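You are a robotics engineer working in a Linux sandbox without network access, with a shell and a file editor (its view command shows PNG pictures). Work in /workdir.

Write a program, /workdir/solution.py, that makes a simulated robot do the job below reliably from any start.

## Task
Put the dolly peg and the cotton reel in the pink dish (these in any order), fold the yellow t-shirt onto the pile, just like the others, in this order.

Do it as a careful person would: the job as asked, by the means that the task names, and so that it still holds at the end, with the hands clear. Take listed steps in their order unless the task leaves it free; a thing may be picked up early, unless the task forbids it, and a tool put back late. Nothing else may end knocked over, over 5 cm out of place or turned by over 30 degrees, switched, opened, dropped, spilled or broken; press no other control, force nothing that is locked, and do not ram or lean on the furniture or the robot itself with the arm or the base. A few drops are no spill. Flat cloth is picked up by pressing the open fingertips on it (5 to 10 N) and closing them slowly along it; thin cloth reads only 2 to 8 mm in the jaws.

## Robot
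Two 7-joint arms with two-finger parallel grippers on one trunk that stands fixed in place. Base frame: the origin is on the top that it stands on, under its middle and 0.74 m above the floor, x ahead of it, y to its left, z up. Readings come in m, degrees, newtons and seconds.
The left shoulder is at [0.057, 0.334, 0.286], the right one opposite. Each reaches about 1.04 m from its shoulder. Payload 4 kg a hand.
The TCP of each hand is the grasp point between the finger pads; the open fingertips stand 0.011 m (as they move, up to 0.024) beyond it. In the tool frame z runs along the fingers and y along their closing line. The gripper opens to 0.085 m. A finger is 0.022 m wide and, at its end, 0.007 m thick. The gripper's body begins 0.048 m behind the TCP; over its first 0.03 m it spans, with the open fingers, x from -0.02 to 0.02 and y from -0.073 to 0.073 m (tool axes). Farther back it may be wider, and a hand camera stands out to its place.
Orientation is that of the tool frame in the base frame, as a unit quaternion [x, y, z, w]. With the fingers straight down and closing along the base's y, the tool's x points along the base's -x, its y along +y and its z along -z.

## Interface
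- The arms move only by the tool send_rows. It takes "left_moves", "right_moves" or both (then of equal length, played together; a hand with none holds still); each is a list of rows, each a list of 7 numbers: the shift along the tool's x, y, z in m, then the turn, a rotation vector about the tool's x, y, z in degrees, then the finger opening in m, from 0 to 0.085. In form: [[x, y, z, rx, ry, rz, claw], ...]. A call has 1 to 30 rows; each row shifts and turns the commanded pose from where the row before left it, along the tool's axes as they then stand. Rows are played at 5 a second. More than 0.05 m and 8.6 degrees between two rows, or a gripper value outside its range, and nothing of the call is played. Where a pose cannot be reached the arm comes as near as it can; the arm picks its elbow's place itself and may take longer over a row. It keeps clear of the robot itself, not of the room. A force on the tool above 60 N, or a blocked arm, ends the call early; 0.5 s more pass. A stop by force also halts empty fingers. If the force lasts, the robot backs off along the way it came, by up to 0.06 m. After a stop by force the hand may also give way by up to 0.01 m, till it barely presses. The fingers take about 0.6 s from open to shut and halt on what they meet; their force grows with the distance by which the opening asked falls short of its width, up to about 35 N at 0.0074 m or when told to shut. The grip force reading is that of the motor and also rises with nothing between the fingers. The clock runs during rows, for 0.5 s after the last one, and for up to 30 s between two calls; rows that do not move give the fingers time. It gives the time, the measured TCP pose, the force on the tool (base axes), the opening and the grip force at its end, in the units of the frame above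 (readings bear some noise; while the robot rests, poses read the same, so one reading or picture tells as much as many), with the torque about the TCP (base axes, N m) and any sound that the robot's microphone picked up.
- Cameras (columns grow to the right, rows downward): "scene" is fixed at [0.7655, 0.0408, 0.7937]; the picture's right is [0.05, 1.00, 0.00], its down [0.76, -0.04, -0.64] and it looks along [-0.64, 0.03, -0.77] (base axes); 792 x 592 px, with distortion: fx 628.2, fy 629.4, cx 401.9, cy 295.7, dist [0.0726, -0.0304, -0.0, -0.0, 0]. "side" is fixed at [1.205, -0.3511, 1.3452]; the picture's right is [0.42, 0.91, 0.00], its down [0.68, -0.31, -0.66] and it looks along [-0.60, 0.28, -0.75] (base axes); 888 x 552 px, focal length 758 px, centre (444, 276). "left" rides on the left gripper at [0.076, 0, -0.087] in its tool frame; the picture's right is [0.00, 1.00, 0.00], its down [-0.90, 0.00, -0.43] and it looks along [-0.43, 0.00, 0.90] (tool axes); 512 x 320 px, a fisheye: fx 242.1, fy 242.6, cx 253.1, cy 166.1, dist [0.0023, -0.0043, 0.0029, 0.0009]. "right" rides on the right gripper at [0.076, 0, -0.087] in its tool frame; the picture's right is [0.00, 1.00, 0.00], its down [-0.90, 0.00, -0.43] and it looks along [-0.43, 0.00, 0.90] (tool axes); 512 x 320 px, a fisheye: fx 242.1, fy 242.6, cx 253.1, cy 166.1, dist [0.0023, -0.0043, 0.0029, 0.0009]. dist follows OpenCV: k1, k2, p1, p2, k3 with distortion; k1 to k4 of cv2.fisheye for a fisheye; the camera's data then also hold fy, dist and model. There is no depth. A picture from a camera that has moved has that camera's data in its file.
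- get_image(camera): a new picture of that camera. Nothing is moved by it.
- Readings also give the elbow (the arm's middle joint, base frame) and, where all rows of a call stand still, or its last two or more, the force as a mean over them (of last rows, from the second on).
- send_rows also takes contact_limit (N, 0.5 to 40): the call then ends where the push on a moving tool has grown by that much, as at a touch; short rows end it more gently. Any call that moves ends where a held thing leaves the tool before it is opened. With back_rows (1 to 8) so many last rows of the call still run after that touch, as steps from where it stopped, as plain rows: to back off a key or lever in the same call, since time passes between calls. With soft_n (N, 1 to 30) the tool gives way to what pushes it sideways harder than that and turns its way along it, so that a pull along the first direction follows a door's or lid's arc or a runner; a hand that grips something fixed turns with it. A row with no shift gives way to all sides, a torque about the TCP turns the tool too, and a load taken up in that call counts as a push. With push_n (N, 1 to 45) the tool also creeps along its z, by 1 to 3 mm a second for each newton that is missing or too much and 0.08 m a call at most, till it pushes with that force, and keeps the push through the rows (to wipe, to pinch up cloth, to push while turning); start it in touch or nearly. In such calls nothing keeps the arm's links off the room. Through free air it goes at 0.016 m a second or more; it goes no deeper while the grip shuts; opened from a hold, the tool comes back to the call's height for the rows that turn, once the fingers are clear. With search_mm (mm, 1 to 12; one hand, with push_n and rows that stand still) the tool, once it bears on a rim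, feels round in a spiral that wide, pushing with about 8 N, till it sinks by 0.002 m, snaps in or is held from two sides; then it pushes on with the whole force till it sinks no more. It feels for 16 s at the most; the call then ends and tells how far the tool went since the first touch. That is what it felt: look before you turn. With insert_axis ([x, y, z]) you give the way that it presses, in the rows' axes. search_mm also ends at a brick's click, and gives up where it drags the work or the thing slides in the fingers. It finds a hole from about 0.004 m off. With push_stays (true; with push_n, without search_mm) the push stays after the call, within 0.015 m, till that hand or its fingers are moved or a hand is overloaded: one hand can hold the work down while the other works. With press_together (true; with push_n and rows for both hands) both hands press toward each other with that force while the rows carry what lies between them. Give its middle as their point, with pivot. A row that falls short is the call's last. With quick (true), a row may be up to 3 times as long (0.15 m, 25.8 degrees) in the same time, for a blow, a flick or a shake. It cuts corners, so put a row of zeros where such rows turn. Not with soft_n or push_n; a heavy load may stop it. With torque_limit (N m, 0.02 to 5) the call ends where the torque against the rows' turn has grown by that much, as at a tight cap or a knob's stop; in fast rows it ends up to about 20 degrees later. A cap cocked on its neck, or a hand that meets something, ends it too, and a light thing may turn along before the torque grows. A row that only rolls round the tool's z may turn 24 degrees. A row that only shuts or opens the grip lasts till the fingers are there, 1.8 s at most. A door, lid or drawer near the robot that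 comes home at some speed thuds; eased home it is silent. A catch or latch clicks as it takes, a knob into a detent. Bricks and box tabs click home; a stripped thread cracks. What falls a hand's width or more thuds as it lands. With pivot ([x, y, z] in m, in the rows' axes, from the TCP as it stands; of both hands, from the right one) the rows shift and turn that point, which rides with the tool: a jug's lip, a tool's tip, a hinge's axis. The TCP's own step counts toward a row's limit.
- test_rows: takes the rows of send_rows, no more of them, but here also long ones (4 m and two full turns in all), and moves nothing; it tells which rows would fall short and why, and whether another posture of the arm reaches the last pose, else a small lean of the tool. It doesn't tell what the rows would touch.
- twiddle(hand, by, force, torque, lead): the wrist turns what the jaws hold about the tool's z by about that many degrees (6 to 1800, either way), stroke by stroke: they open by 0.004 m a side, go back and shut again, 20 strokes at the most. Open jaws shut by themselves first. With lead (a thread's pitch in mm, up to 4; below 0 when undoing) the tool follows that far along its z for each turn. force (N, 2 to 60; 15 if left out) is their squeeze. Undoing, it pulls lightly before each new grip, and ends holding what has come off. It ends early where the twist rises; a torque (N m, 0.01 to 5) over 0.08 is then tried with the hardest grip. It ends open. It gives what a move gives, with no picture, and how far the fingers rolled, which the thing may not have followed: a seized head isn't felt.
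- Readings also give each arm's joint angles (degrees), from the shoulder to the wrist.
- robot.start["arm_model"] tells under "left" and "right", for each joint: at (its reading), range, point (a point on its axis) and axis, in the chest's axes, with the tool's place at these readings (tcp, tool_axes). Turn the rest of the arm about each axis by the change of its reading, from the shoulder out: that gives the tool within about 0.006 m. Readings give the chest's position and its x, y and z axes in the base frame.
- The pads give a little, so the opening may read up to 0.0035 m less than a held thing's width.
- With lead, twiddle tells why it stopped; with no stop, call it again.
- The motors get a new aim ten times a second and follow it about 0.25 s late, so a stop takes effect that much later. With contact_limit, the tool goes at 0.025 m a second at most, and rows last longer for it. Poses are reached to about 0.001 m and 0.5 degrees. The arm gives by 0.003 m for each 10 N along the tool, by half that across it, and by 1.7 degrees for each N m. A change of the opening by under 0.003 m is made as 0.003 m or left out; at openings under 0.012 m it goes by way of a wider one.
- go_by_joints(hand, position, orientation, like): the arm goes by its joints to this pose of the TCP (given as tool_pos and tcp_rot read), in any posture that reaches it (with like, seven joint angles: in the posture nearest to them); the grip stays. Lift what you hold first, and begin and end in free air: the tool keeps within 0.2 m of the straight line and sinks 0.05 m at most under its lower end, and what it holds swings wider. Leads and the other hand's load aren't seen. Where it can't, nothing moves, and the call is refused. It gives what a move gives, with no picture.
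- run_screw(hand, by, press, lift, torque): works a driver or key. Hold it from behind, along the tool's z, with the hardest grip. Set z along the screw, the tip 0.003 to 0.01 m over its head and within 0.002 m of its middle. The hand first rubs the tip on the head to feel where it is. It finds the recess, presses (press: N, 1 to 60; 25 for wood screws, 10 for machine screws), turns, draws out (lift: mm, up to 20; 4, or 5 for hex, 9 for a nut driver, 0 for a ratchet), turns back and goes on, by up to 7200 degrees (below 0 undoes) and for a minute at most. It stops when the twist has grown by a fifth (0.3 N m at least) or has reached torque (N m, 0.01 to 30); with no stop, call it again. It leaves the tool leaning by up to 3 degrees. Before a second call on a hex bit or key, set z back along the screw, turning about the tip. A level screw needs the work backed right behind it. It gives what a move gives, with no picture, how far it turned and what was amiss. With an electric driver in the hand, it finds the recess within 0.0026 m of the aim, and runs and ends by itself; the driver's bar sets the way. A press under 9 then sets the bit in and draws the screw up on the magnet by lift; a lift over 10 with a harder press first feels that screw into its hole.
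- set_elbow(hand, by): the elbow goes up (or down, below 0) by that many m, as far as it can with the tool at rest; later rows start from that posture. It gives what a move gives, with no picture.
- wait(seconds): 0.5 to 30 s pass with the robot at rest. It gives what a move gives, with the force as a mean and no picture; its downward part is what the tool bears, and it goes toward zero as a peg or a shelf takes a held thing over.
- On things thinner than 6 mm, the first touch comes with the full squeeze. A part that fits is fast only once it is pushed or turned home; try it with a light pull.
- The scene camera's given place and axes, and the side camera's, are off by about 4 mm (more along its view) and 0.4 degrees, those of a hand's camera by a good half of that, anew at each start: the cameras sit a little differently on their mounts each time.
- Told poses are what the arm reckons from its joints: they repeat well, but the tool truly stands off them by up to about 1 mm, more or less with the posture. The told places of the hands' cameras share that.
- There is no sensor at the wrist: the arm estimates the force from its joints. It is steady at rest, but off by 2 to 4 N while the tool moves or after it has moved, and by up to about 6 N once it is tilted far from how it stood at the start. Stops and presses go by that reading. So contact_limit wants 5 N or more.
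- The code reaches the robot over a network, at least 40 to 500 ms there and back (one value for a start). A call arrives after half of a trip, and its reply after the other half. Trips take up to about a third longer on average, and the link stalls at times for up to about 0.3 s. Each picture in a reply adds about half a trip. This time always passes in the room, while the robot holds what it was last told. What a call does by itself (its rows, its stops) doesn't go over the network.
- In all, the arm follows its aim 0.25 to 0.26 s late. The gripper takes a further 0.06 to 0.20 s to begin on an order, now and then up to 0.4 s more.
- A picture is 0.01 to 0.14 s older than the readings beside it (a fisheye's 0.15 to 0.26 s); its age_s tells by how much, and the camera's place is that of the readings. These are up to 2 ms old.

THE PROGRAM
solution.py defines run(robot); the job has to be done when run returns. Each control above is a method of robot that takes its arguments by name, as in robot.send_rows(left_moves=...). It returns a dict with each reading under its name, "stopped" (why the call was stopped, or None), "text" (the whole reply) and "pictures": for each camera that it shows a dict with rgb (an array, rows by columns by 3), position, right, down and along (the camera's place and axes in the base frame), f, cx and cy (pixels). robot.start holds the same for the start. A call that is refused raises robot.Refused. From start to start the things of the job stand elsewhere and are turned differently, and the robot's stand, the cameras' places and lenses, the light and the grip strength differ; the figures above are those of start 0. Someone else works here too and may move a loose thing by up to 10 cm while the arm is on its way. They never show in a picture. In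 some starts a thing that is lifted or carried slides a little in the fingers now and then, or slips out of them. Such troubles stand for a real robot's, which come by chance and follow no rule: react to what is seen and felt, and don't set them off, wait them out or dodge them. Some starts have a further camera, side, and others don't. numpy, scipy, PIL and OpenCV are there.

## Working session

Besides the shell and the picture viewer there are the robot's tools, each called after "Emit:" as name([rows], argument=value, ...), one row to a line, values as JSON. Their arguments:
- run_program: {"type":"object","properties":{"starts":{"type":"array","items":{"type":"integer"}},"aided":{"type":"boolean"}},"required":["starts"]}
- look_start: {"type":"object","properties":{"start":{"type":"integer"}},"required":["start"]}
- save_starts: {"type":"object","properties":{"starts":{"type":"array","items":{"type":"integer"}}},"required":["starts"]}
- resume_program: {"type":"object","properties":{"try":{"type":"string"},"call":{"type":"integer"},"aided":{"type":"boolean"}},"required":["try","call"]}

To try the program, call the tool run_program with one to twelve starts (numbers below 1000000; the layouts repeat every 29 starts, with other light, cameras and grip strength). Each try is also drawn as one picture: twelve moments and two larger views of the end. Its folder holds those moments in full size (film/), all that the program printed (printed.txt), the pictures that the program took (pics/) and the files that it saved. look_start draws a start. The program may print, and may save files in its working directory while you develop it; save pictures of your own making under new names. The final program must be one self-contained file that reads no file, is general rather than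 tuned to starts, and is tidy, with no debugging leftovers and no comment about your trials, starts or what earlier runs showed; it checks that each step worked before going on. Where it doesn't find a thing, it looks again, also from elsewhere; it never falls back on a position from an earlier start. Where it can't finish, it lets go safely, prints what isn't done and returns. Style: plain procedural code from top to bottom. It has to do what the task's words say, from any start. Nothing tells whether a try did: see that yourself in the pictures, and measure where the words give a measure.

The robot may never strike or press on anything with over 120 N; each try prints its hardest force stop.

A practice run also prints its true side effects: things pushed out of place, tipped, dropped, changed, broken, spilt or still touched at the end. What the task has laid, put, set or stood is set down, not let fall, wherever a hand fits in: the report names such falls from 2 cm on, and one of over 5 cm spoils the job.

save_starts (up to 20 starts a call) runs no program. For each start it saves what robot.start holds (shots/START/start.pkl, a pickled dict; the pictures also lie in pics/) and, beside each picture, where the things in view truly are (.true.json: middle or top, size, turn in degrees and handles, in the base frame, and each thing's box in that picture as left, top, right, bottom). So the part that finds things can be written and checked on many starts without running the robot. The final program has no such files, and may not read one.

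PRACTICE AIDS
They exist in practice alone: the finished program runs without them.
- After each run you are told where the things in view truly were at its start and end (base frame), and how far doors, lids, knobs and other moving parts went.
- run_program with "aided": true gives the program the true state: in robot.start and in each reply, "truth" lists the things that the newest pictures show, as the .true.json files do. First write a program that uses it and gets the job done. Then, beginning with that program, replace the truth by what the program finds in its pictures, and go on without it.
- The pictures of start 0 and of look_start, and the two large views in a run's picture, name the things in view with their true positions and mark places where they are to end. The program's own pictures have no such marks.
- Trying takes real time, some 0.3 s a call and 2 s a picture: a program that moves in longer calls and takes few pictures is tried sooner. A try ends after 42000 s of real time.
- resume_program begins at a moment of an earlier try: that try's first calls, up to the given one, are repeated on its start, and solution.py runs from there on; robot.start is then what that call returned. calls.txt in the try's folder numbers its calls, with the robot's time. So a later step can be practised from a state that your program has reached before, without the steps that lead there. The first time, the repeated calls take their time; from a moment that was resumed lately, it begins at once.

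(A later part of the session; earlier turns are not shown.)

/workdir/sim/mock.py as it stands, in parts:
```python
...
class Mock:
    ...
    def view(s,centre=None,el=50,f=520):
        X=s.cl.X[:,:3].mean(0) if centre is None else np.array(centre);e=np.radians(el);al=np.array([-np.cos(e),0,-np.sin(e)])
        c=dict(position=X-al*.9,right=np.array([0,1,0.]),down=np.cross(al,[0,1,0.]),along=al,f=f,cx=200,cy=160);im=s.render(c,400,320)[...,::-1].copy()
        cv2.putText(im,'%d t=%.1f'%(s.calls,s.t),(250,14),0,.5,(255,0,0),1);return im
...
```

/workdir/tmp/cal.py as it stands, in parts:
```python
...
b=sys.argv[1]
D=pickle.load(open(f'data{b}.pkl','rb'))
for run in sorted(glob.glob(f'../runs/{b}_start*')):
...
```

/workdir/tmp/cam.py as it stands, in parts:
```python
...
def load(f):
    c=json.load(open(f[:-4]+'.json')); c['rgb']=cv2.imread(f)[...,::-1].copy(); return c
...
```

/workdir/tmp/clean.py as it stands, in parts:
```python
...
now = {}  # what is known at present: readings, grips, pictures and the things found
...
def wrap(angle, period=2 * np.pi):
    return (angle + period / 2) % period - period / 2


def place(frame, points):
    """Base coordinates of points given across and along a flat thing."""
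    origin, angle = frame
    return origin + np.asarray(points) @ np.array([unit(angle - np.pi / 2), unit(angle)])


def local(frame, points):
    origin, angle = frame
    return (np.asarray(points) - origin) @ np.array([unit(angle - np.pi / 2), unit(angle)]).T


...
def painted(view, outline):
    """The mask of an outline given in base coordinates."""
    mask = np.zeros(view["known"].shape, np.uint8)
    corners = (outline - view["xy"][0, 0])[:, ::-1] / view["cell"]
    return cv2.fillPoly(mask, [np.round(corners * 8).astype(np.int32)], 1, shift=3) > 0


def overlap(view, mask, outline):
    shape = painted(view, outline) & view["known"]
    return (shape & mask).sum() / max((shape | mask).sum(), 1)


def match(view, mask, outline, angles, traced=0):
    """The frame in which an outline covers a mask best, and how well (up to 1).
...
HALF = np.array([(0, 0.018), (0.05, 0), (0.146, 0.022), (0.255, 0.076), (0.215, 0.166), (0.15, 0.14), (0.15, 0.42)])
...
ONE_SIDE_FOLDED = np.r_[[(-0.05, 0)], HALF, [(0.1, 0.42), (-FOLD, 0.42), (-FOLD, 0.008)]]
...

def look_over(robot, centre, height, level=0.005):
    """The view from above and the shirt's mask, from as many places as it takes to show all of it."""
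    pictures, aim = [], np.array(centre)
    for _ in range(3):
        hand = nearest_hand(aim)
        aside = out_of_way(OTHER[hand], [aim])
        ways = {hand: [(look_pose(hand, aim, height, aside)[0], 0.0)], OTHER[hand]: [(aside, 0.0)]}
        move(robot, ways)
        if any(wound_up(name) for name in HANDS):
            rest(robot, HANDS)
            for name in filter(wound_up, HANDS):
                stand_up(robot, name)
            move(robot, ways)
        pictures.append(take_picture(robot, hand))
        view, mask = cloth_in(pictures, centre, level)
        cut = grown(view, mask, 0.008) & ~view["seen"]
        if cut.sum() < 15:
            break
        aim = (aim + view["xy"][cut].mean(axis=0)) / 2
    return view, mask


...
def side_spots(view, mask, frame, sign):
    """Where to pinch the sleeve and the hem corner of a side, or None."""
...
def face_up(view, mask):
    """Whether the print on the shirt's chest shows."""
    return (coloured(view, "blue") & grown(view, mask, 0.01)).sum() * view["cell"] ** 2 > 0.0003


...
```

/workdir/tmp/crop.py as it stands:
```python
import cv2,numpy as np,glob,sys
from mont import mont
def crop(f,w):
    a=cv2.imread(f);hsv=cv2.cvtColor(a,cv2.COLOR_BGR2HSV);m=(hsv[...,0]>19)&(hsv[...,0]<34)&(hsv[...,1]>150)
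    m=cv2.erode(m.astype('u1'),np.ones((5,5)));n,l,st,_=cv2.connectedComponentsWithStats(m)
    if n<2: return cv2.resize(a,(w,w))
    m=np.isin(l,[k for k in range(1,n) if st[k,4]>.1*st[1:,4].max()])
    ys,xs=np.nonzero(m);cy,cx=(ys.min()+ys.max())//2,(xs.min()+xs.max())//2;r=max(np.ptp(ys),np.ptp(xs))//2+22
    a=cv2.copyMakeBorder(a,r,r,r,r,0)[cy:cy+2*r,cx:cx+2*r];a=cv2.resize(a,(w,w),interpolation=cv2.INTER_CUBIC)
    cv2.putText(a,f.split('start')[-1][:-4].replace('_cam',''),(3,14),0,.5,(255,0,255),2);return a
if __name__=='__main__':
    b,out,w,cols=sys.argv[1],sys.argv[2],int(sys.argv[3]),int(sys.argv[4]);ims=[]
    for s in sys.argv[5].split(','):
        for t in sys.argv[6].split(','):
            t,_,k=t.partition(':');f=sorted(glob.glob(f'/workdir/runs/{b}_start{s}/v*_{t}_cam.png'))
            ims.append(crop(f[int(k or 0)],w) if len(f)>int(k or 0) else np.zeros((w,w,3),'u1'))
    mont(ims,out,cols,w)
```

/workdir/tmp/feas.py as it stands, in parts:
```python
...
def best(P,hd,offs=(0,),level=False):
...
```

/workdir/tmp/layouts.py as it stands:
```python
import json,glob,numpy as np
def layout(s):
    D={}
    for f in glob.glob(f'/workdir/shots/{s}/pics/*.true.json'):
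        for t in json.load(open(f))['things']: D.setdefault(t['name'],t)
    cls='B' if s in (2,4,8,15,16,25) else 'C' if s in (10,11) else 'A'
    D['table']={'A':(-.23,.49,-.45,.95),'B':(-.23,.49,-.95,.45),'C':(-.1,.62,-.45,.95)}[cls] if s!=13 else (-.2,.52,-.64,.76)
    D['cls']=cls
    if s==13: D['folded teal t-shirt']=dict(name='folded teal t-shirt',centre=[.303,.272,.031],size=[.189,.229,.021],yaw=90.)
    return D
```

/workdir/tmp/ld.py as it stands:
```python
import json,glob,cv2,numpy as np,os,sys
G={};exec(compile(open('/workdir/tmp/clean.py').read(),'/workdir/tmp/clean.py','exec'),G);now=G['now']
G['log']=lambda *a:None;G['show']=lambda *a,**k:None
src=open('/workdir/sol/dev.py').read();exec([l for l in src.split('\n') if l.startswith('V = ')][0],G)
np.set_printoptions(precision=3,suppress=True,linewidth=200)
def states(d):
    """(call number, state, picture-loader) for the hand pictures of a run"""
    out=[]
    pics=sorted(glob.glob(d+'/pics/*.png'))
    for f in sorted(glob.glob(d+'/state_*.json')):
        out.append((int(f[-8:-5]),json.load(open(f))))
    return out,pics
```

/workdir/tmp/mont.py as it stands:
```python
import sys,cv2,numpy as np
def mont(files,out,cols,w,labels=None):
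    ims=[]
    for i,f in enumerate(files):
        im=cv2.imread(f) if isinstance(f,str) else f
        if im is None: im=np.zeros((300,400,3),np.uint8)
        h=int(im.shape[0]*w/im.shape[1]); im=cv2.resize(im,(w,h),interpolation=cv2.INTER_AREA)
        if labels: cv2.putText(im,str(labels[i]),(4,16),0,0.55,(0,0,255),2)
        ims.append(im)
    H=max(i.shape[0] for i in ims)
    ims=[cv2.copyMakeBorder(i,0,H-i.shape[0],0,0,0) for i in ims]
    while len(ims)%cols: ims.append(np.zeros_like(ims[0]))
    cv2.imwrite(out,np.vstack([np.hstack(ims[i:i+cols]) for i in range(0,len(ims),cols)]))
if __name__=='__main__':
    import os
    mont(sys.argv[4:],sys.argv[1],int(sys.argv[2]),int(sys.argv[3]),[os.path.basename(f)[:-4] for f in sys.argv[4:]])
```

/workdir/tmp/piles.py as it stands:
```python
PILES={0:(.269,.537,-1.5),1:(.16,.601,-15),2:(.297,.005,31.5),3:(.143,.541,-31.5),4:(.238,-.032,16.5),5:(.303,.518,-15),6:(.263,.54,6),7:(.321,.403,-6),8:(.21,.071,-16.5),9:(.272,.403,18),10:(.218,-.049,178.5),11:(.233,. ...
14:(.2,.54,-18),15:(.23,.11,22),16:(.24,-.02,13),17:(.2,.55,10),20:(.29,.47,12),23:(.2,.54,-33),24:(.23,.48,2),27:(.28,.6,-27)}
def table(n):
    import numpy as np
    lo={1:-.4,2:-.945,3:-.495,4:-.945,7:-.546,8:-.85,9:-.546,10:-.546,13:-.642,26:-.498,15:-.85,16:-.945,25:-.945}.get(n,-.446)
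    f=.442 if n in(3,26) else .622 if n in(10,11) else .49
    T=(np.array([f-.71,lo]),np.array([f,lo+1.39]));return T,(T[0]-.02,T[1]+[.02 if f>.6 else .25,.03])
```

```bash
cd /workdir/tmp; cat > feas2.py <<'E'
from feas import *
now['table'],now['room']=table(2)
for x in (.27,.33):
  for y in (0,-.1,-.15,-.2,-.25,-.3,-.35,-.45,-.5,-.55,-.6):
    o=[]
    for ln in (1,-1):
        P={'left':[x-ln*.065,y,.01],'right':[x+ln*.065,y,.01]}
        o.append(best(P,0,(0,),True)+' / '+best(P,0,(-75,-60,-45,-30,-15,0,15,30,45,60,75,90),True))
    print(x,y,'Lnear',o[0],'  Lfar',o[1])
E
time python feas2.py
```

```text
0.27 0 Lnear 0.00 l(   0|  4   0) r(   0| -4  -0) / 0.00 l(   0| -0  -0) r(   0| -8  -0)   Lfar 0.00 l(   0| -4  -0) r(   0|  4  -0) / 0.00 l(   0| -4  -0) r(   0|  4  -0)
0.27 -0.1 Lnear 0.00 l(   0|  4   0) r(   0|  0   0) / 0.00 l(   0|  4   0) r(   0|  0   0)   Lfar 0.00 l(   0|-12  -0) r(   0| -4   0) / 0.00 l(   0|-12  -0) r(   0| -4   0)
0.27 -0.15 Lnear 0.00 l(   0|  4   0) r(   0|  0   0) / 0.00 l(   0|  4   0) r(   0|  0   0)   Lfar 0.04 l(   0|-40  -0) r(   0|-12  -0) / 0.04 l(   0|-40  -0) r(   0|-12  -0)
0.27 -0.2 Lnear 0.00 l(   0| -4  -0) r(   0|-12  -0) / 0.00 l(   0| -4  -0) r(   0|-12  -0)   Lfar 0.94 l(   0|-32  -0) r(   0|-16  -0) / 0.11 l(  15|-39 -10) r( -30|-24  14)
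0.27 -0.25 Lnear 0.00 l(   0|-16  -0) r(   0|-24   0) / 0.00 l(   0|-12  -0) r(   0|-20   0)   Lfar 2.83 l(   0|-24  -0) r(   0|-20   0) / 0.03 l(  30|-35 -20) r( -30|-28  16)
0.27 -0.3 Lnear 0.00 l(   0|-20  -0) r(   0|-28   0) / 0.00 l(   0|-20  -0) r(   0|-28   0)   Lfar 9.26 l(   0| 40   0) r(   0|-44   0) / 0.04 l(  30|-35 -20) r( -30|-24  14)
0.27 -0.35 Lnear 1.35 l(   0|-12  -0) r(   0|-16  -0) / 0.03 l(  15|-19  -5) r(   0|-28  -0)   Lfar 9.72 l(   0| 36   0) r(   0|-44   0) / 0.04 l(  45|-28 -28) r( -30|-24  14)
0.27 -0.45 Lnear 23.01 l(   0| -0  -0) r(   0|  0   0) / 0.09 l(  45|-25 -25) r(   0|-28  -0)   Lfar 25.75 l(   0| 40   0) r(   0|-44   0) / 0.32 l( -45| 20 -20) r(  45| 31  31)
0.27 -0.5 Lnear 49.13 l(   0| -0  -0) r(   0|  4   0) / 0.01 l(  60|-20 -35) r(   0|-24  -0)   Lfar 45.78 l(   0| 28   0) r(   0| 56  -0) / 0.00 l( -60| 18 -31) r(  45| 23  23)
0.27 -0.55 Lnear 84.38 l(   0|  4  -0) r(   0|  8   0) / 0.37 l(  60|-28 -48) r(   0|-20  -0)   Lfar 79.61 l(   0| 28  -0) r(   0| 52  -0) / 0.03 l( -60| 22 -38) r(  30| 24  14)
0.27 -0.6 Lnear 126.77 l(   0| 20   0) r(   0|-60  -0) / 0.11 l(  75|-14 -54) r(   0|-16  -0)   Lfar 124.62 l(   0| 32   0) r(   0| 44   0) / 0.13 l( -75| 14 -54) r(  15|  8   2)
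0.33 0 Lnear 0.00 l(   0|  4   0) r(   0| -4  -0) / 0.00 l(   0|  4   0) r(   0| -4  -0)   Lfar 0.00 l(   0| -4  -0) r(   0|  4  -0) / 0.00 l(   0| -4  -0) r(   0|  4  -0)
0.33 -0.1 Lnear 0.00 l(   0|  4   0) r(   0| -4  -0) / 0.00 l(   0| -0  -0) r(   0| -8  -0)   Lfar 0.01 l(   0| -4   0) r(   0|  4  -0) / 0.00 l(   0| -8   0) r(   0| -0   0)
0.33 -0.15 Lnear 0.00 l(   0|  4   0) r(   0| -4  -0) / 0.00 l(   0|  4   0) r(   0| -4  -0)   Lfar 0.02 l(   0|-28   0) r(   0| -4  -0) / 0.02 l(   0|-28   0) r(   0| -4  -0)
0.33 -0.2 Lnear 0.00 l(   0|  4   0) r(   0| -4  -0) / 0.00 l(   0| -0  -0) r(   0| -8  -0)   Lfar 0.71 l(   0|-20   0) r(   0| -8   0) / 0.08 l(  15|-31  -8) r( -15| -8   2)
0.33 -0.25 Lnear 0.00 l(   0| -4  -0) r(   0|-12   0) / 0.00 l(   0| -4  -0) r(   0|-12   0)   Lfar 2.37 l(   0|-12  -0) r(   0| -8   0) / 0.10 l(  30|-31 -18) r( -15|-12   3)
0.33 -0.3 Lnear 0.00 l(   0| -4  -0) r(   0|-12  -0) / 0.00 l(   0| -4  -0) r(   0|-12  -0)   Lfar 9.72 l(   0| 36   0) r(   0|-44  -0) / 0.00 l(  45|-28 -28) r( -15|-15   4)
0.33 -0.35 Lnear 0.91 l(   0| -0  -0) r(   0| -4   0) / 0.00 l(  30|-14  -8) r(   0|-20   0)   Lfar 9.19 l(   0| 52   0) r(   0|-20   0) / 0.07 l(  60|-20 -35) r( -15|-15   4)
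0.33 -0.45 Lnear 22.93 l(   0| 12   0) r(   0|  8   0) / 0.01 l(  60|-16 -28) r(   0|-20  -0)   Lfar 26.08 l(   0| 52   0) r(   0|-20   0) / 0.32 l( -30| 31 -18) r(  45| 31  31)
0.33 -0.5 Lnear 48.79 l(   0| 20   0) r(   0| 12   0) / 0.07 l(  60|-24 -42) r(   0|-28  -0)   Lfar 45.75 l(   0| 36   0) r(   0| 60  -0) / 0.37 l( -45| 31 -31) r(  30| 38  22)
0.33 -0.55 Lnear 82.66 l(   0| 24   0) r(   0| 12   0) / 0.00 l(  75|-12 -46) r(   0|-20  -0)   Lfar 79.61 l(   0| 44   0) r(   0| 60   0) / 0.06 l( -60| 24 -42) r(  30| 24  14)
0.33 -0.6 Lnear 125.28 l(   0| 24   0) r(   0| 12   0) / 0.22 l( -75| 13 -50) r(   0|  0   0)   Lfar 124.63 l(   0| 48   0) r(   0| 48   0) / 0.92 l( -60| 30 -52) r(  15| 39  10)
real	0m26.656s
user	0m20.736s
sys	0m4.918s
```

```bash
cd /workdir/tmp; python - <<'E'
from layouts import layout
for n in (0,2,7,10,14):
    L=layout(n);print(n,L['folded teal t-shirt'],L.get('folded red t-shirt'))
print(L['yellow t-shirt'])
import cv2,numpy as np
from crop import crop
from mont import mont
ims=[crop('/workdir/runs/012_start0/v10_packet_cam.png',600)]
import glob
f=sorted(glob.glob('/workdir/runs/012_start0/pics/*'))[-4:];print(f)
ims.append(crop([x for x in f if 'left' in x][-1],600))
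a=cv2.imread(sorted(glob.glob('/workdir/runs/012_start0/film/*'))[-1]);print(a.shape)
ims.append(cv2.resize(a,(600,int(600*a.shape[0]/a.shape[1]))))
for s in (2,7): ims.append(crop(sorted(glob.glob(f'/workdir/runs/012_start{s}/v*strip_cam.png'))[0],600))
ims.append(crop(sorted(glob.glob(f'/workdir/runs/012_start7/v*failed_cam.png'))[0],600))
o=np.zeros((1200,1800,3),'u1')
for k,i in enumerate(ims): o[k//3*600:k//3*600+i.shape[0],k%3*600:k%3*600+i.shape[1]]=i
cv2.imwrite('a.png',o)
E
```

```text
0 {'name': 'folded teal t-shirt', 'centre': [0.263, 0.537, 0.031], 'size': [0.189, 0.229, 0.021], 'yaw': 88.0, 'tilt': 0, 'foot_top_z': [0.021, 0.042], 'box': [565, 221, 670, 297]} {'name': 'folded red t-shirt', 'centre': [0.264, 0.548, 0.01], 'size': [0.189, 0.229, 0.021], 'yaw': 85.0, 'tilt': 0, 'foot_top_z': [-0.002, 0.022], 'box': [585, 268, 670, 303]}
2 {'name': 'folded teal t-shirt', 'centre': [0.288, -0.005, 0.031], 'size': [0.189, 0.229, 0.021], 'yaw': 121.0, 'tilt': 0, 'foot_top_z': [0.021, 0.042], 'box': [581, 413, 795, 552]} {'name': 'folded red t-shirt', 'centre': [0.286, 0.006, 0.01], 'size': [0.189, 0.229, 0.021], 'yaw': 118.0, 'tilt': 0, 'foot_top_z': [-0.002, 0.022], 'box': [594, 472, 637, 552]}
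7 {'name': 'folded teal t-shirt', 'centre': [0.316, 0.405, 0.031], 'size': [0.189, 0.229, 0.021], 'yaw': 83.0, 'tilt': 0, 'foot_top_z': [0.021, 0.042], 'box': [651, 323, 774, 450]} {'name': 'folded red t-shirt', 'centre': [0.318, 0.419, 0.01], 'size': [0.189, 0.229, 0.021], 'yaw': 80.0, 'tilt': 0, 'foot_top_z': [-0.002, 0.022], 'box': [656, 356, 771, 462]}
10 {'name': 'folded teal t-shirt', 'centre': [0.224, -0.053, 0.031], 'size': [0.189, 0.229, 0.021], 'yaw': -92.0, 'tilt': 0, 'foot_top_z': [0.021, 0.042], 'box': [553, 214, 674, 313]} {'name': 'folded red t-shirt', 'centre': [0.223, -0.064, 0.01], 'size': [0.189, 0.229, 0.021], 'yaw': -95.0, 'tilt': 0, 'foot_top_z': [-0.002, 0.022], 'box': [561, 251, 673, 320]}
14 {'name': 'folded teal t-shirt', 'centre': [0.205, 0.537, 0.031], 'size': [0.189, 0.229, 0.021], 'yaw': 72.0, 'tilt': 0, 'foot_top_z': [0.021, 0.042]} {'name': 'folded red t-shirt', 'centre': [0.21, 0.543, 0.01], 'size': [0.189, 0.229, 0.021], 'yaw': 69.0, 'tilt': 0, 'foot_top_z': [-0.002, 0.022]}
{'name': 'yellow t-shirt', 'centre': [0.213, 0.312, 0.03], 'corners': [[0.129, 0.365, 0.05], [0.19, 0.185, 0.018], [0.319, 0.287, 0.002], [0.269, 0.394, 0.035]], 'top_z': 0.078, 'own_corners': [[0.249, 0.302, 0.002], [0.243, 0.244, 0.002], [0.259, 0.282, 0.023], [0.179, 0.309, 0.001]], 'lies_open': 0.21, 'neck': [0.184, 0.246, 0.003], 'box': [325, 403, 499, 552]}
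['/workdir/runs/012_start0/pics/190_side.json', '/workdir/runs/012_start0/pics/190_side.png', '/workdir/runs/012_start0/pics/197_side.json', '/workdir/runs/012_start0/pics/197_side.png']Traceback (most recent call last):
  File "<stdin>", line 11, in <module>
IndexError: list index out of range
```

View /workdir/tmp/a.png

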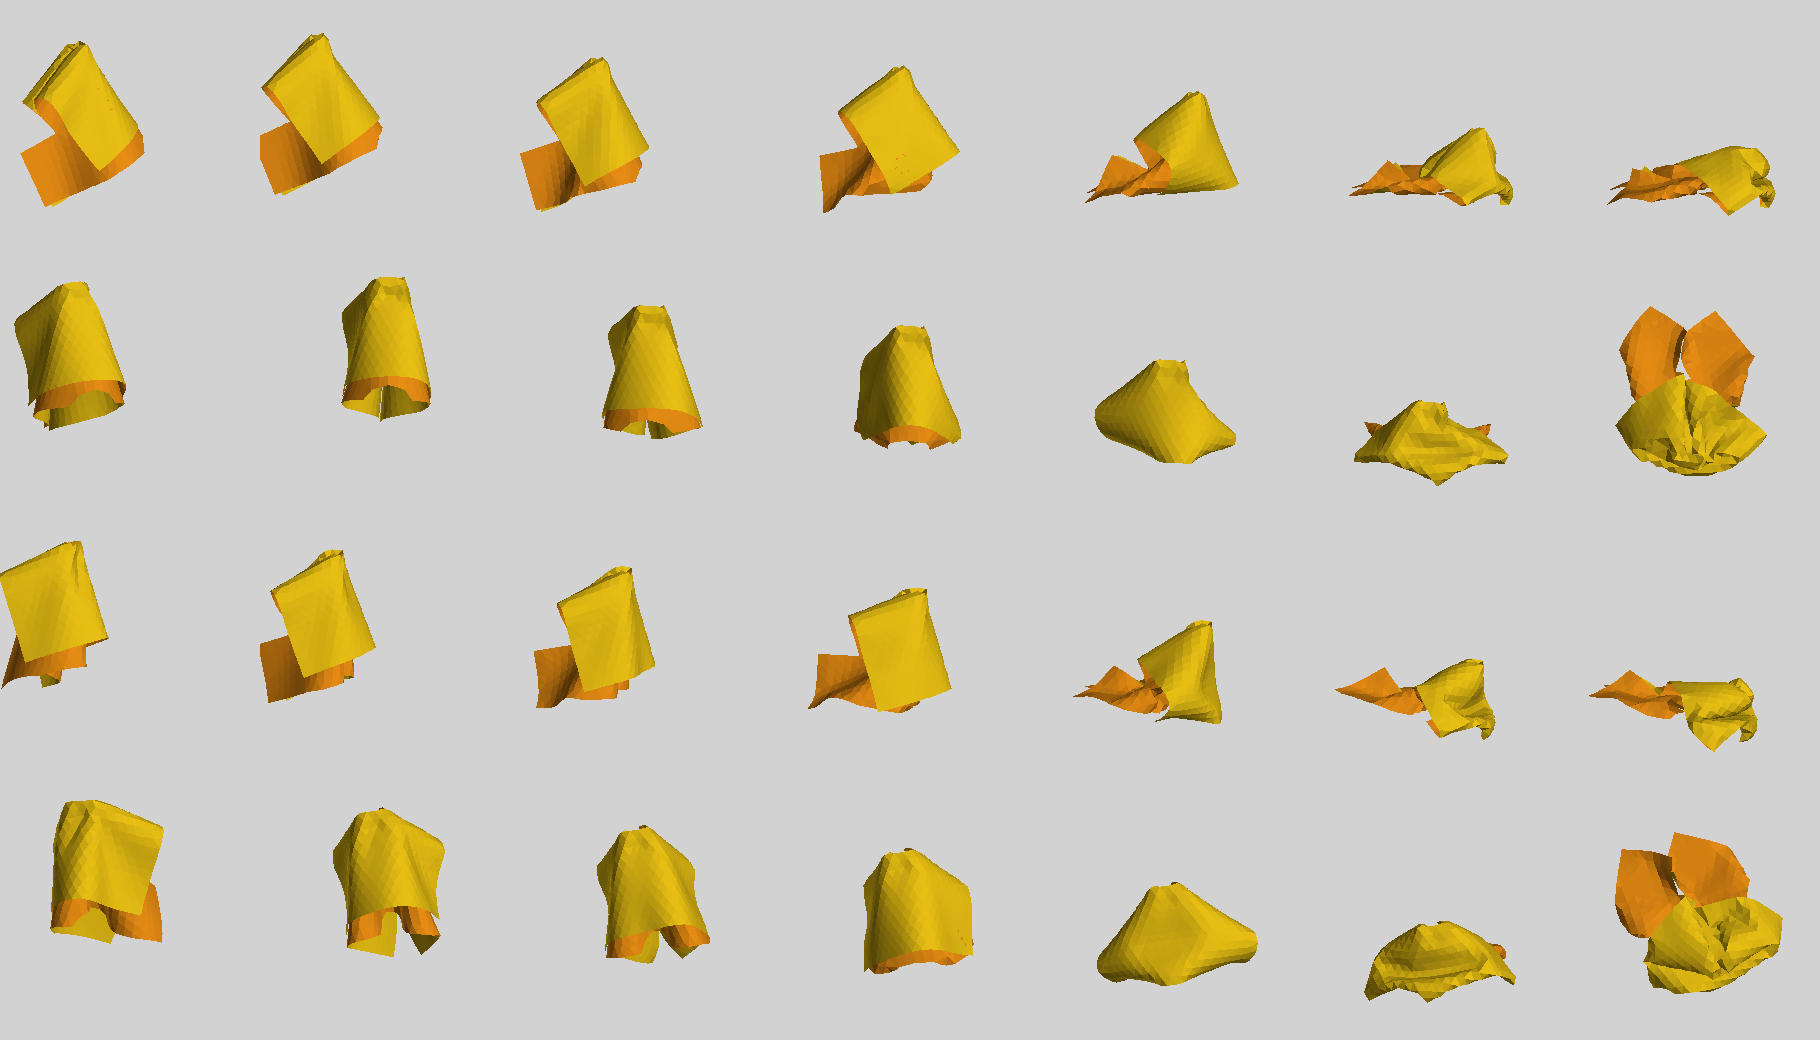

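```bash
cd /workdir/tmp; python - <<'E'
import cv2,numpy as np
from crop import crop
ims=[crop('/workdir/runs/012_start0/v10_packet_cam.png',600)]
import glob
f=sorted(glob.glob('/workdir/runs/012_start0/pics/*left.png'));print(f[-3:])
ims.append(crop(f[-2],600))
a=cv2.imread(sorted(glob.glob('/workdir/runs/012_start0/film/*'))[-1]);print(a.shape)
ims.append(cv2.resize(a,(600,int(600*a.shape[0]/a.shape[1])))[:600])
for s in (2,7): ims.append(crop(sorted(glob.glob(f'/workdir/runs/012_start{s}/v*strip_cam.png'))[0],600))
ims.append(crop(sorted(glob.glob(f'/workdir/runs/012_start7/v*failed_cam.png'))[0],600))
o=np.zeros((1200,1800,3),'u1')
for k,i in enumerate(ims): o[k//3*600:k//3*600+i.shape[0],k%3*600:k%3*600+i.shape[1]]=i
cv2.imwrite('b.png',o)
E
```

```text
['/workdir/runs/012_start0/pics/166_left.png', '/workdir/runs/012_start0/pics/187_left.png', '/workdir/runs/012_start0/pics/189_left.png']
(400, 640, 3)
```

View /workdir/tmp/b.png

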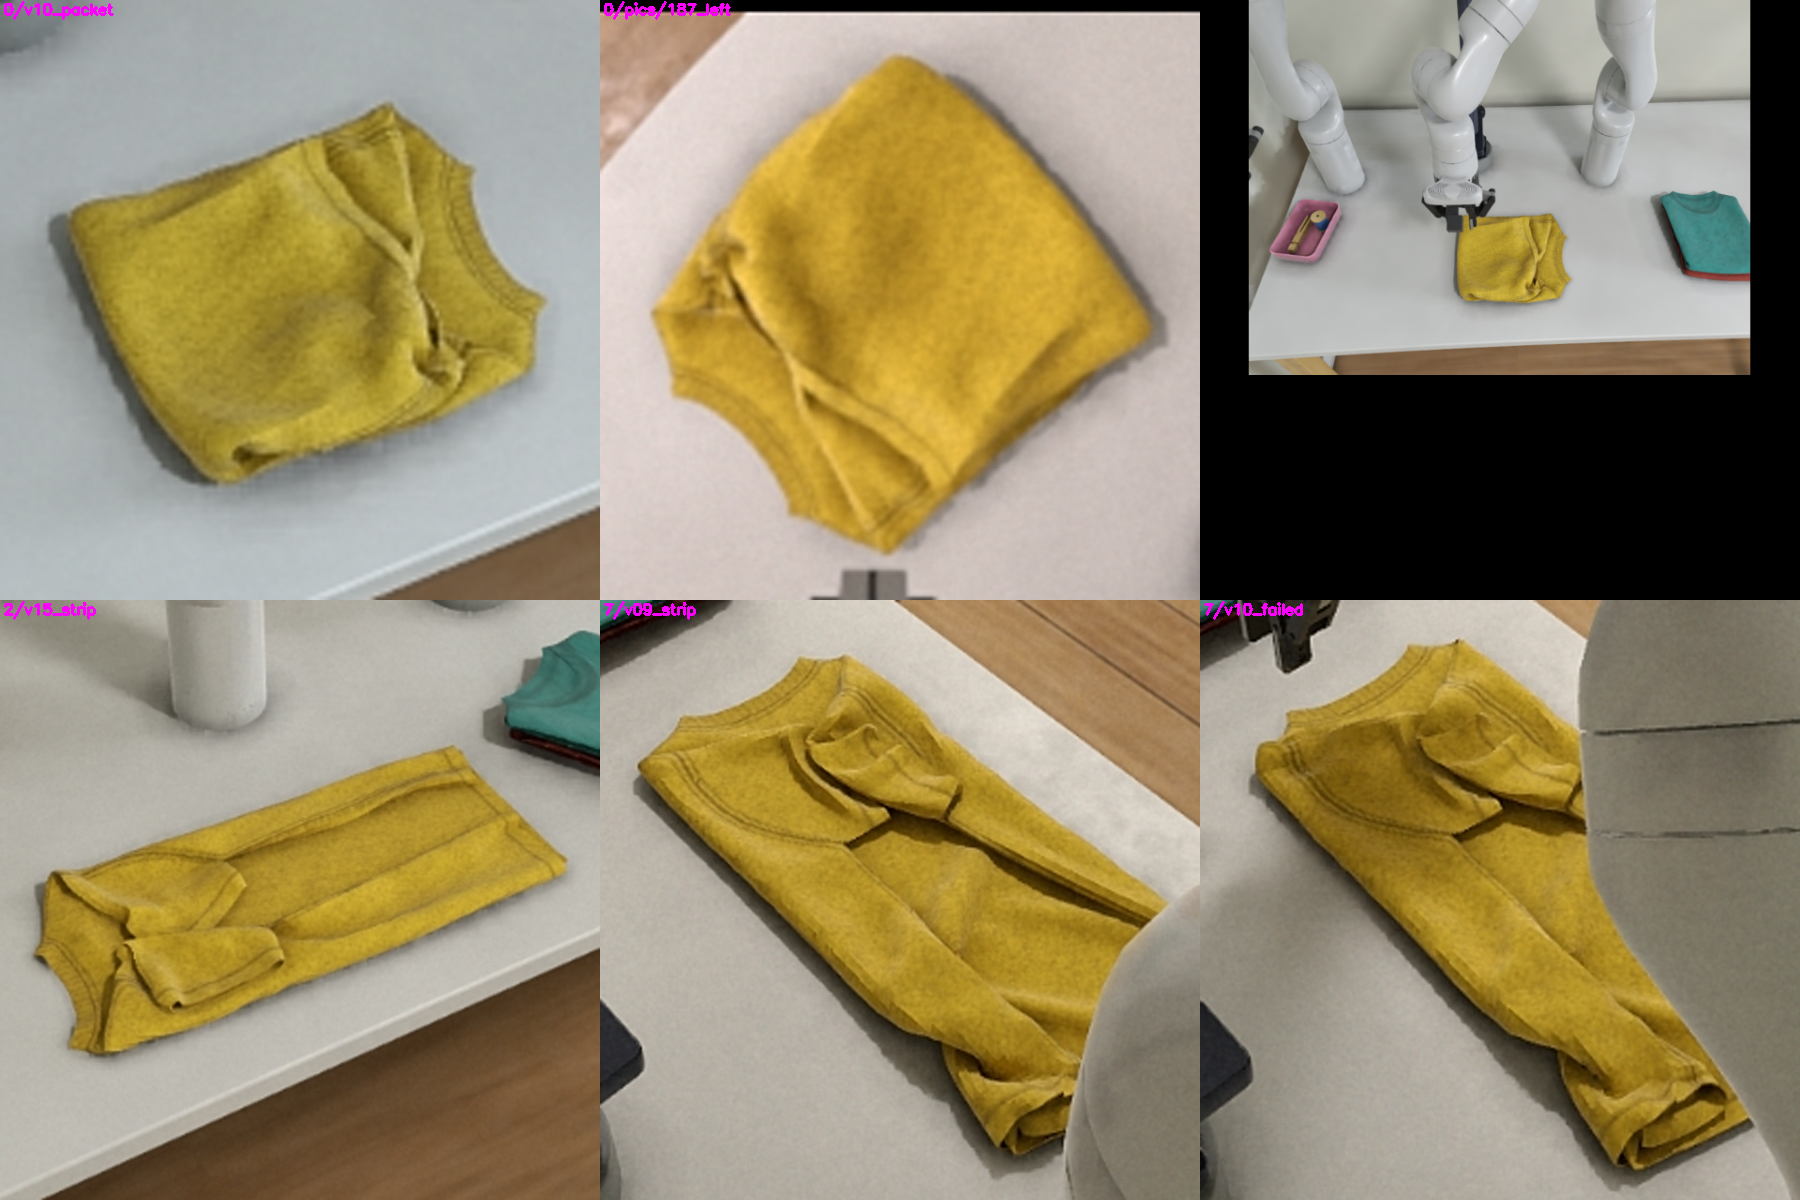

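```bash
cd /workdir/tmp; cat fs.py | head -40; cat > fs2.py <<'E'
from ld import *
import pickle
globals().update({k:G[k] for k in 'place local match overlap ONE_SIDE_FOLDED side_spots rim_of HALF painted grown wrap face_up folded_edge'.split()})
def fside(view,mask,sign,angle,span=78):
    coarse={k:v if k=='cell' else v[::2,::2] for k,v in view.items()};coarse['cell']*=2
    o=np.insert(ONE_SIDE_FOLDED,7,(.15,.3),axis=0)*[sign,1]
    f,_=match(coarse,mask[::2,::2],o,angle+np.radians(np.arange(-span,span+1,6)),8)
    return match(view,mask,o,f[1]+np.radians(np.arange(-4,4.1,1)),8)
R=[]
for b in sys.argv[1].split(','):
  for d in pickle.load(open(f'data{b}.pkl','rb')):
    if 'look_over/fold_sides' not in d['who'] and 'find_s' not in d['who'] and b!='011': continue
    if 'look_over' not in d['who']: continue
    n=int(d['run'].split('start')[1]);near=-1 if n in(2,4,8) else 1;now['table']=d['table'];v,m=d['view'],d['mask']
    f,fit=fside(v,m,-near,-near*np.pi/2);sp=side_spots(v,m,f,-near);C=np.array(d['truth']['own_corners'])[:,:2]
    whole=overlap(v,m,place(f,ONE_SIDE_FOLDED*[-near,1]));err=9;ap=0
    if sp is not None:
        err=min(max(np.linalg.norm(sp[0]-C[t]),np.linalg.norm(sp[1]-C[h])) for h,t in((0,3),(1,2)));ap=np.linalg.norm(sp[0]-sp[1])
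    pit=painted(v,place(f,np.array([(.16,.155),(.21,.178),(.16,.3)])*[-near,1]));pit=1-(pit&m).sum()/pit.sum()
    sl=painted(v,place(f,np.array([(.15,.03),(.245,.08),(.21,.155),(.15,.13)])*[-near,1]))&v['known'];sl=(sl&m).sum()/max(sl.sum(),1)
    L=local(f,sp)*[-near,1] if sp is not None else np.zeros((2,2))
    print(d['run'],d['n'],'OK ' if err<.045 else '-- ','err %.3f fit %.2f whole %.2f apart %.3f pit %.2f sleeve %.2f ang %4.0f area %.3f up %d'%(err,fit,whole,ap,pit,sl,np.degrees(wrap(f[1]+near*np.pi/2)),m.sum()*4e-6,face_up(v,m)),L.ravel())
    im=v['rgb'][...,::-1].copy();im[~v['known']]//=2;px=lambda p:((p-v['xy'][0,0])/v['cell'])[...,::-1].astype('i4')
    cv2.polylines(im,[px(place(f,ONE_SIDE_FOLDED*[-near,1]))],True,(0,0,255),1)
    for k,c in enumerate(C): cv2.putText(im,'hHTt'[k],tuple(px(c)-[5,-5]),0,.6,(255,0,0),2)
    for p in ([] if sp is None else sp): cv2.circle(im,tuple(px(p)),4,(255,0,255),-1)
    im=im[40:-60,50:-50].copy();cv2.putText(im,f"{d['run'][-7:]} {d['n']} {fit:.2f} {'OK' if err<.045 else ''}",(3,16),0,.6,(0,0,255),2);R.append(im)
from mont import mont
mont(R,'a.png',9,220)
E
python fs2.py 012
```

```text
from ev import *
import time
G['V']={'notch':.02}
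ims=[]
for s in sys.argv[2].split(','):
    run=f'/workdir/runs/{sys.argv[1]}_start{s}'
    for f,sf in shots(run):
        who=json.load(open(sf))['who']
        if not any(k in who for k in sys.argv[3].split(',')) or 'take_picture' not in who: continue
        c,st,T=pic(f,sf);y=T.get('yellow t-shirt')
        if not y: continue
        view,mask=G['cloth_in']([c],np.array(y['centre'][:2]))
        if not mask.any(): continue
        t=time.time();fr,sg,fit=G['find_side'](view,mask);t=time.time()-t
        o=G['place'](fr,G['ONE_SIDE_FOLDED']*[sg,1]);whole=G['overlap'](view,mask,o);sp=G['side_spots'](view,mask,fr,sg)
        im=view['rgb'][...,::-1].copy();im[~view['known']]//=2;P=lambda p:((p-view['xy'][0,0])/view['cell'])[...,::-1].astype('i4')
        cv2.polylines(im,[P(o)],True,(0,0,255),1)
        for p in ([] if sp is None else sp): cv2.circle(im,tuple(map(int,P(p))),4,(255,0,255),-1)
        im=im[60:-60,60:-60].copy();cv2.putText(im,'%s %.2f %.2f %d'%(s,fit,whole,G['face_up'](view,mask)),(3,20),0,.7,(255,0,0),2);ims.append(im)
print(t);mont(ims,'g.png',8,215)
012_start0 100 --  err 0.325 fit 0.53 whole 0.58 apart 0.304 pit 0.95 sleeve 0.37 ang  -58 area 0.085 up 0 [0.176 0.058 0.166 0.362]
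012_start0 120 OK  err 0.020 fit 0.67 whole 0.66 apart 0.309 pit 0.94 sleeve 0.97 ang  -51 area 0.099 up 1 [0.228 0.093 0.121 0.383]
012_start0 134 --  err 0.048 fit 0.65 whole 0.89 apart 0.333 pit 0.93 sleeve 0.99 ang   -9 area 0.103 up 0 [0.2   0.075 0.131 0.401]
012_start1 86 --  err 0.234 fit 0.46 whole 0.31 apart 0.212 pit 0.26 sleeve 0.94 ang   -2 area 0.042 up 0 [0.212 0.093 0.133 0.289]
012_start1 104 OK  err 0.023 fit 0.68 whole 0.74 apart 0.291 pit 0.92 sleeve 1.00 ang  -38 area 0.096 up 1 [0.221 0.112 0.128 0.387]
012_start1 118 --  err 0.048 fit 0.62 whole 0.83 apart 0.276 pit 0.90 sleeve 1.00 ang  -14 area 0.099 up 0 [0.188 0.068 0.166 0.343]
012_start1 128 OK  err 0.019 fit 0.54 whole 0.76 apart 0.269 pit 1.00 sleeve 1.00 ang  -12 area 0.082 up 0 [0.169 0.081 0.147 0.349]
012_start1 142 OK  err 0.023 fit 0.64 whole 0.58 apart 0.277 pit 0.95 sleeve 0.98 ang   -2 area 0.068 up 0 [0.228 0.096 0.15  0.362]
012_start1 156 --  err 0.053 fit 0.67 whole 0.84 apart 0.294 pit 0.93 sleeve 1.00 ang    1 area 0.100 up 1 [0.203 0.073 0.13  0.359]
012_start10 84 --  err 0.230 fit 0.58 whole 0.37 apart 0.215 pit 0.70 sleeve 0.85 ang  -29 area 0.043 up 0 [0.213 0.104 0.139 0.305]
012_start10 100 OK  err 0.017 fit 0.71 whole 0.68 apart 0.295 pit 0.89 sleeve 0.96 ang  -51 area 0.086 up 1 [0.228 0.097 0.123 0.372]
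012_start10 112 OK  err 0.016 fit 0.75 whole 0.84 apart 0.330 pit 0.91 sleeve 1.00 ang  -16 area 0.100 up 0 [0.229 0.089 0.115 0.398]
012_start10 124 OK  err 0.015 fit 0.80 whole 0.84 apart 0.312 pit 0.97 sleeve 0.99 ang    5 area 0.099 up 1 [0.227 0.087 0.113 0.377]
012_start10 138 OK  err 0.024 fit 0.64 whole 0.85 apart 0.313 pit 0.92 sleeve 0.84 ang    5 area 0.103 up 0 [0.219 0.09  0.124 0.388]
012_start12 118 --  err 0.302 fit 0.58 whole 0.56 apart 0.293 pit 0.26 sleeve 1.00 ang  -42 area 0.074 up 0 [0.227 0.086 0.154 0.37 ]
012_start12 143 --  err 0.256 fit 0.52 whole 0.40 apart 0.241 pit 0.37 sleeve 1.00 ang  -30 area 0.048 up 0 [0.232 0.088 0.123 0.303]
012_start12 171 --  err 9.000 fit 0.42 whole 0.29 apart 0.000 pit 0.80 sleeve 0.94 ang  -13 area 0.028 up 0 [0. 0. 0. 0.]
012_start12 193 --  err 9.000 fit 0.46 whole 0.64 apart 0.000 pit 0.56 sleeve 0.96 ang   30 area 0.043 up 0 [0. 0. 0. 0.]
012_start12 217 --  err 9.000 fit 0.44 whole 0.40 apart 0.000 pit 0.59 sleeve 0.99 ang   29 area 0.042 up 0 [0. 0. 0. 0.]
012_start13 84 --  err 0.301 fit 0.53 whole 0.60 apart 0.289 pit 0.56 sleeve 0.96 ang  -42 area 0.080 up 0 [0.223 0.093 0.134 0.368]
012_start13 98 --  err 0.222 fit 0.51 whole 0.52 apart 0.205 pit 0.94 sleeve 0.99 ang   59 area 0.067 up 0 [0.236 0.107 0.137 0.287]
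012_start13 116 OK  err 0.035 fit 0.72 whole 0.60 apart 0.268 pit 0.74 sleeve 1.00 ang  -45 area 0.073 up 0 [0.234 0.091 0.133 0.339]
012_start13 130 OK  err 0.044 fit 0.71 whole 0.85 apart 0.327 pit 0.87 sleeve 1.00 ang  -10 area 0.096 up 0 [0.21  0.073 0.124 0.388]
012_start13 141 --  err 9.000 fit 0.44 whole 0.32 apart 0.000 pit 0.88 sleeve 0.99 ang   15 area 0.038 up 0 [0. 0. 0. 0.]
012_start2 80 --  err 9.000 fit 0.45 whole 0.41 apart 0.000 pit 1.00 sleeve 0.98 ang   70 area 0.039 up 0 [0. 0. 0. 0.]
012_start2 96 OK  err 0.008 fit 0.71 whole 0.73 apart 0.291 pit 0.83 sleeve 0.98 ang   54 area 0.094 up 0 [0.229 0.097 0.146 0.376]
012_start2 127 --  err 9.000 fit 0.45 whole 0.82 apart 0.000 pit 0.97 sleeve 1.00 ang   18 area 0.109 up 1 [0. 0. 0. 0.]
012_start2 140 OK  err 0.021 fit 0.73 whole 0.81 apart 0.324 pit 0.93 sleeve 0.99 ang   -3 area 0.090 up 1 [0.23  0.084 0.128 0.392]
012_start2 152 OK  err 0.036 fit 0.57 whole 0.86 apart 0.333 pit 0.94 sleeve 1.00 ang    0 area 0.114 up 0 [0.178 0.066 0.14  0.397]
012_start22 89 --  err 0.306 fit 0.70 whole 0.56 apart 0.290 pit 0.67 sleeve 0.98 ang  -26 area 0.067 up 0 [0.229 0.089 0.11  0.353]
012_start22 103 --  err 0.263 fit 0.46 whole 0.61 apart 0.231 pit 0.95 sleeve 0.96 ang   59 area 0.071 up 0 [0.24  0.094 0.136 0.3  ]
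012_start22 123 --  err 0.290 fit 0.52 whole 0.63 apart 0.277 pit 0.01 sleeve 1.00 ang   27 area 0.104 up 0 [0.229 0.081 0.127 0.339]
012_start22 137 OK  err 0.037 fit 0.55 whole 0.75 apart 0.301 pit 1.00 sleeve 0.84 ang   -3 area 0.101 up 0 [0.171 0.059 0.127 0.357]
012_start3 177 --  err 0.320 fit 0.55 whole 0.55 apart 0.310 pit 0.00 sleeve 1.00 ang  -51 area 0.083 up 0 [0.229 0.077 0.205 0.386]
012_start3 191 --  err 0.281 fit 0.53 whole 0.38 apart 0.275 pit 0.00 sleeve 1.00 ang  -38 area 0.056 up 0 [0.229 0.085 0.222 0.36 ]
012_start3 211 OK  err 0.025 fit 0.64 whole 0.66 apart 0.305 pit 0.87 sleeve 1.00 ang  -51 area 0.096 up 1 [0.227 0.104 0.101 0.381]
012_start3 225 --  err 0.101 fit 0.63 whole 0.63 apart 0.289 pit 0.79 sleeve 1.00 ang  -32 area 0.075 up 0 [0.234 0.095 0.067 0.331]
012_start5 93 --  err 0.267 fit 0.42 whole 0.41 apart 0.242 pit 0.19 sleeve 0.72 ang   -5 area 0.053 up 0 [0.205 0.121 0.1   0.339]
012_start5 113 OK  err 0.015 fit 0.64 whole 0.56 apart 0.304 pit 0.20 sleeve 1.00 ang  -48 area 0.082 up 0 [0.236 0.091 0.166 0.387]
012_start5 127 OK  err 0.044 fit 0.60 whole 0.72 apart 0.219 pit 0.71 sleeve 1.00 ang  -10 area 0.084 up 0 [0.201 0.07  0.128 0.276]
012_start5 141 OK  err 0.019 fit 0.64 whole 0.56 apart 0.313 pit 0.99 sleeve 0.98 ang   11 area 0.063 up 1 [0.224 0.089 0.098 0.375]
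012_start5 157 OK  err 0.037 fit 0.60 whole 0.89 apart 0.335 pit 1.00 sleeve 1.00 ang   -5 area 0.113 up 1 [0.179 0.061 0.142 0.394]
012_start6 87 --  err 0.302 fit 0.53 whole 0.53 apart 0.288 pit 0.00 sleeve 1.00 ang  -51 area 0.081 up 0 [0.231 0.077 0.215 0.365]
012_start6 101 OK  err 0.034 fit 0.57 whole 0.63 apart 0.257 pit 0.90 sleeve 0.84 ang   15 area 0.073 up 0 [0.243 0.078 0.127 0.308]
012_start6 115 OK  err 0.021 fit 0.58 whole 0.65 apart 0.263 pit 0.97 sleeve 0.72 ang   20 area 0.077 up 0 [0.249 0.078 0.118 0.306]
012_start6 146 --  err 0.104 fit 0.55 whole 0.93 apart 0.214 pit 0.97 sleeve 0.98 ang   10 area 0.080 up 1 [0.215 0.086 0.128 0.281]
012_start7 99 --  err 0.316 fit 0.54 whole 0.55 apart 0.303 pit 0.00 sleeve 0.98 ang  -58 area 0.085 up 0 [0.225 0.065 0.233 0.368]
012_start7 119 OK  err 0.018 fit 0.71 whole 0.59 apart 0.300 pit 0.95 sleeve 0.97 ang  -51 area 0.088 up 1 [0.225 0.092 0.14  0.379]
012_start7 133 --  err 0.049 fit 0.66 whole 0.88 apart 0.331 pit 0.94 sleeve 1.00 ang   -9 area 0.102 up 0 [0.2   0.072 0.124 0.394]
012_start9 89 --  err 0.319 fit 0.52 whole 0.51 apart 0.301 pit 0.00 sleeve 1.00 ang  -51 area 0.076 up 0 [0.23  0.081 0.2   0.38 ]
012_start9 103 OK  err 0.033 fit 0.59 whole 0.65 apart 0.260 pit 0.92 sleeve 0.88 ang   15 area 0.076 up 0 [0.245 0.082 0.127 0.313]
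012_start9 132 OK  err 0.023 fit 0.56 whole 0.68 apart 0.275 pit 0.85 sleeve 0.83 ang   24 area 0.080 up 0 [0.254 0.077 0.126 0.32 ]
012_start9 146 OK  err 0.036 fit 0.58 whole 0.59 apart 0.256 pit 0.94 sleeve 0.79 ang   15 area 0.069 up 0 [0.226 0.07  0.131 0.307]
```

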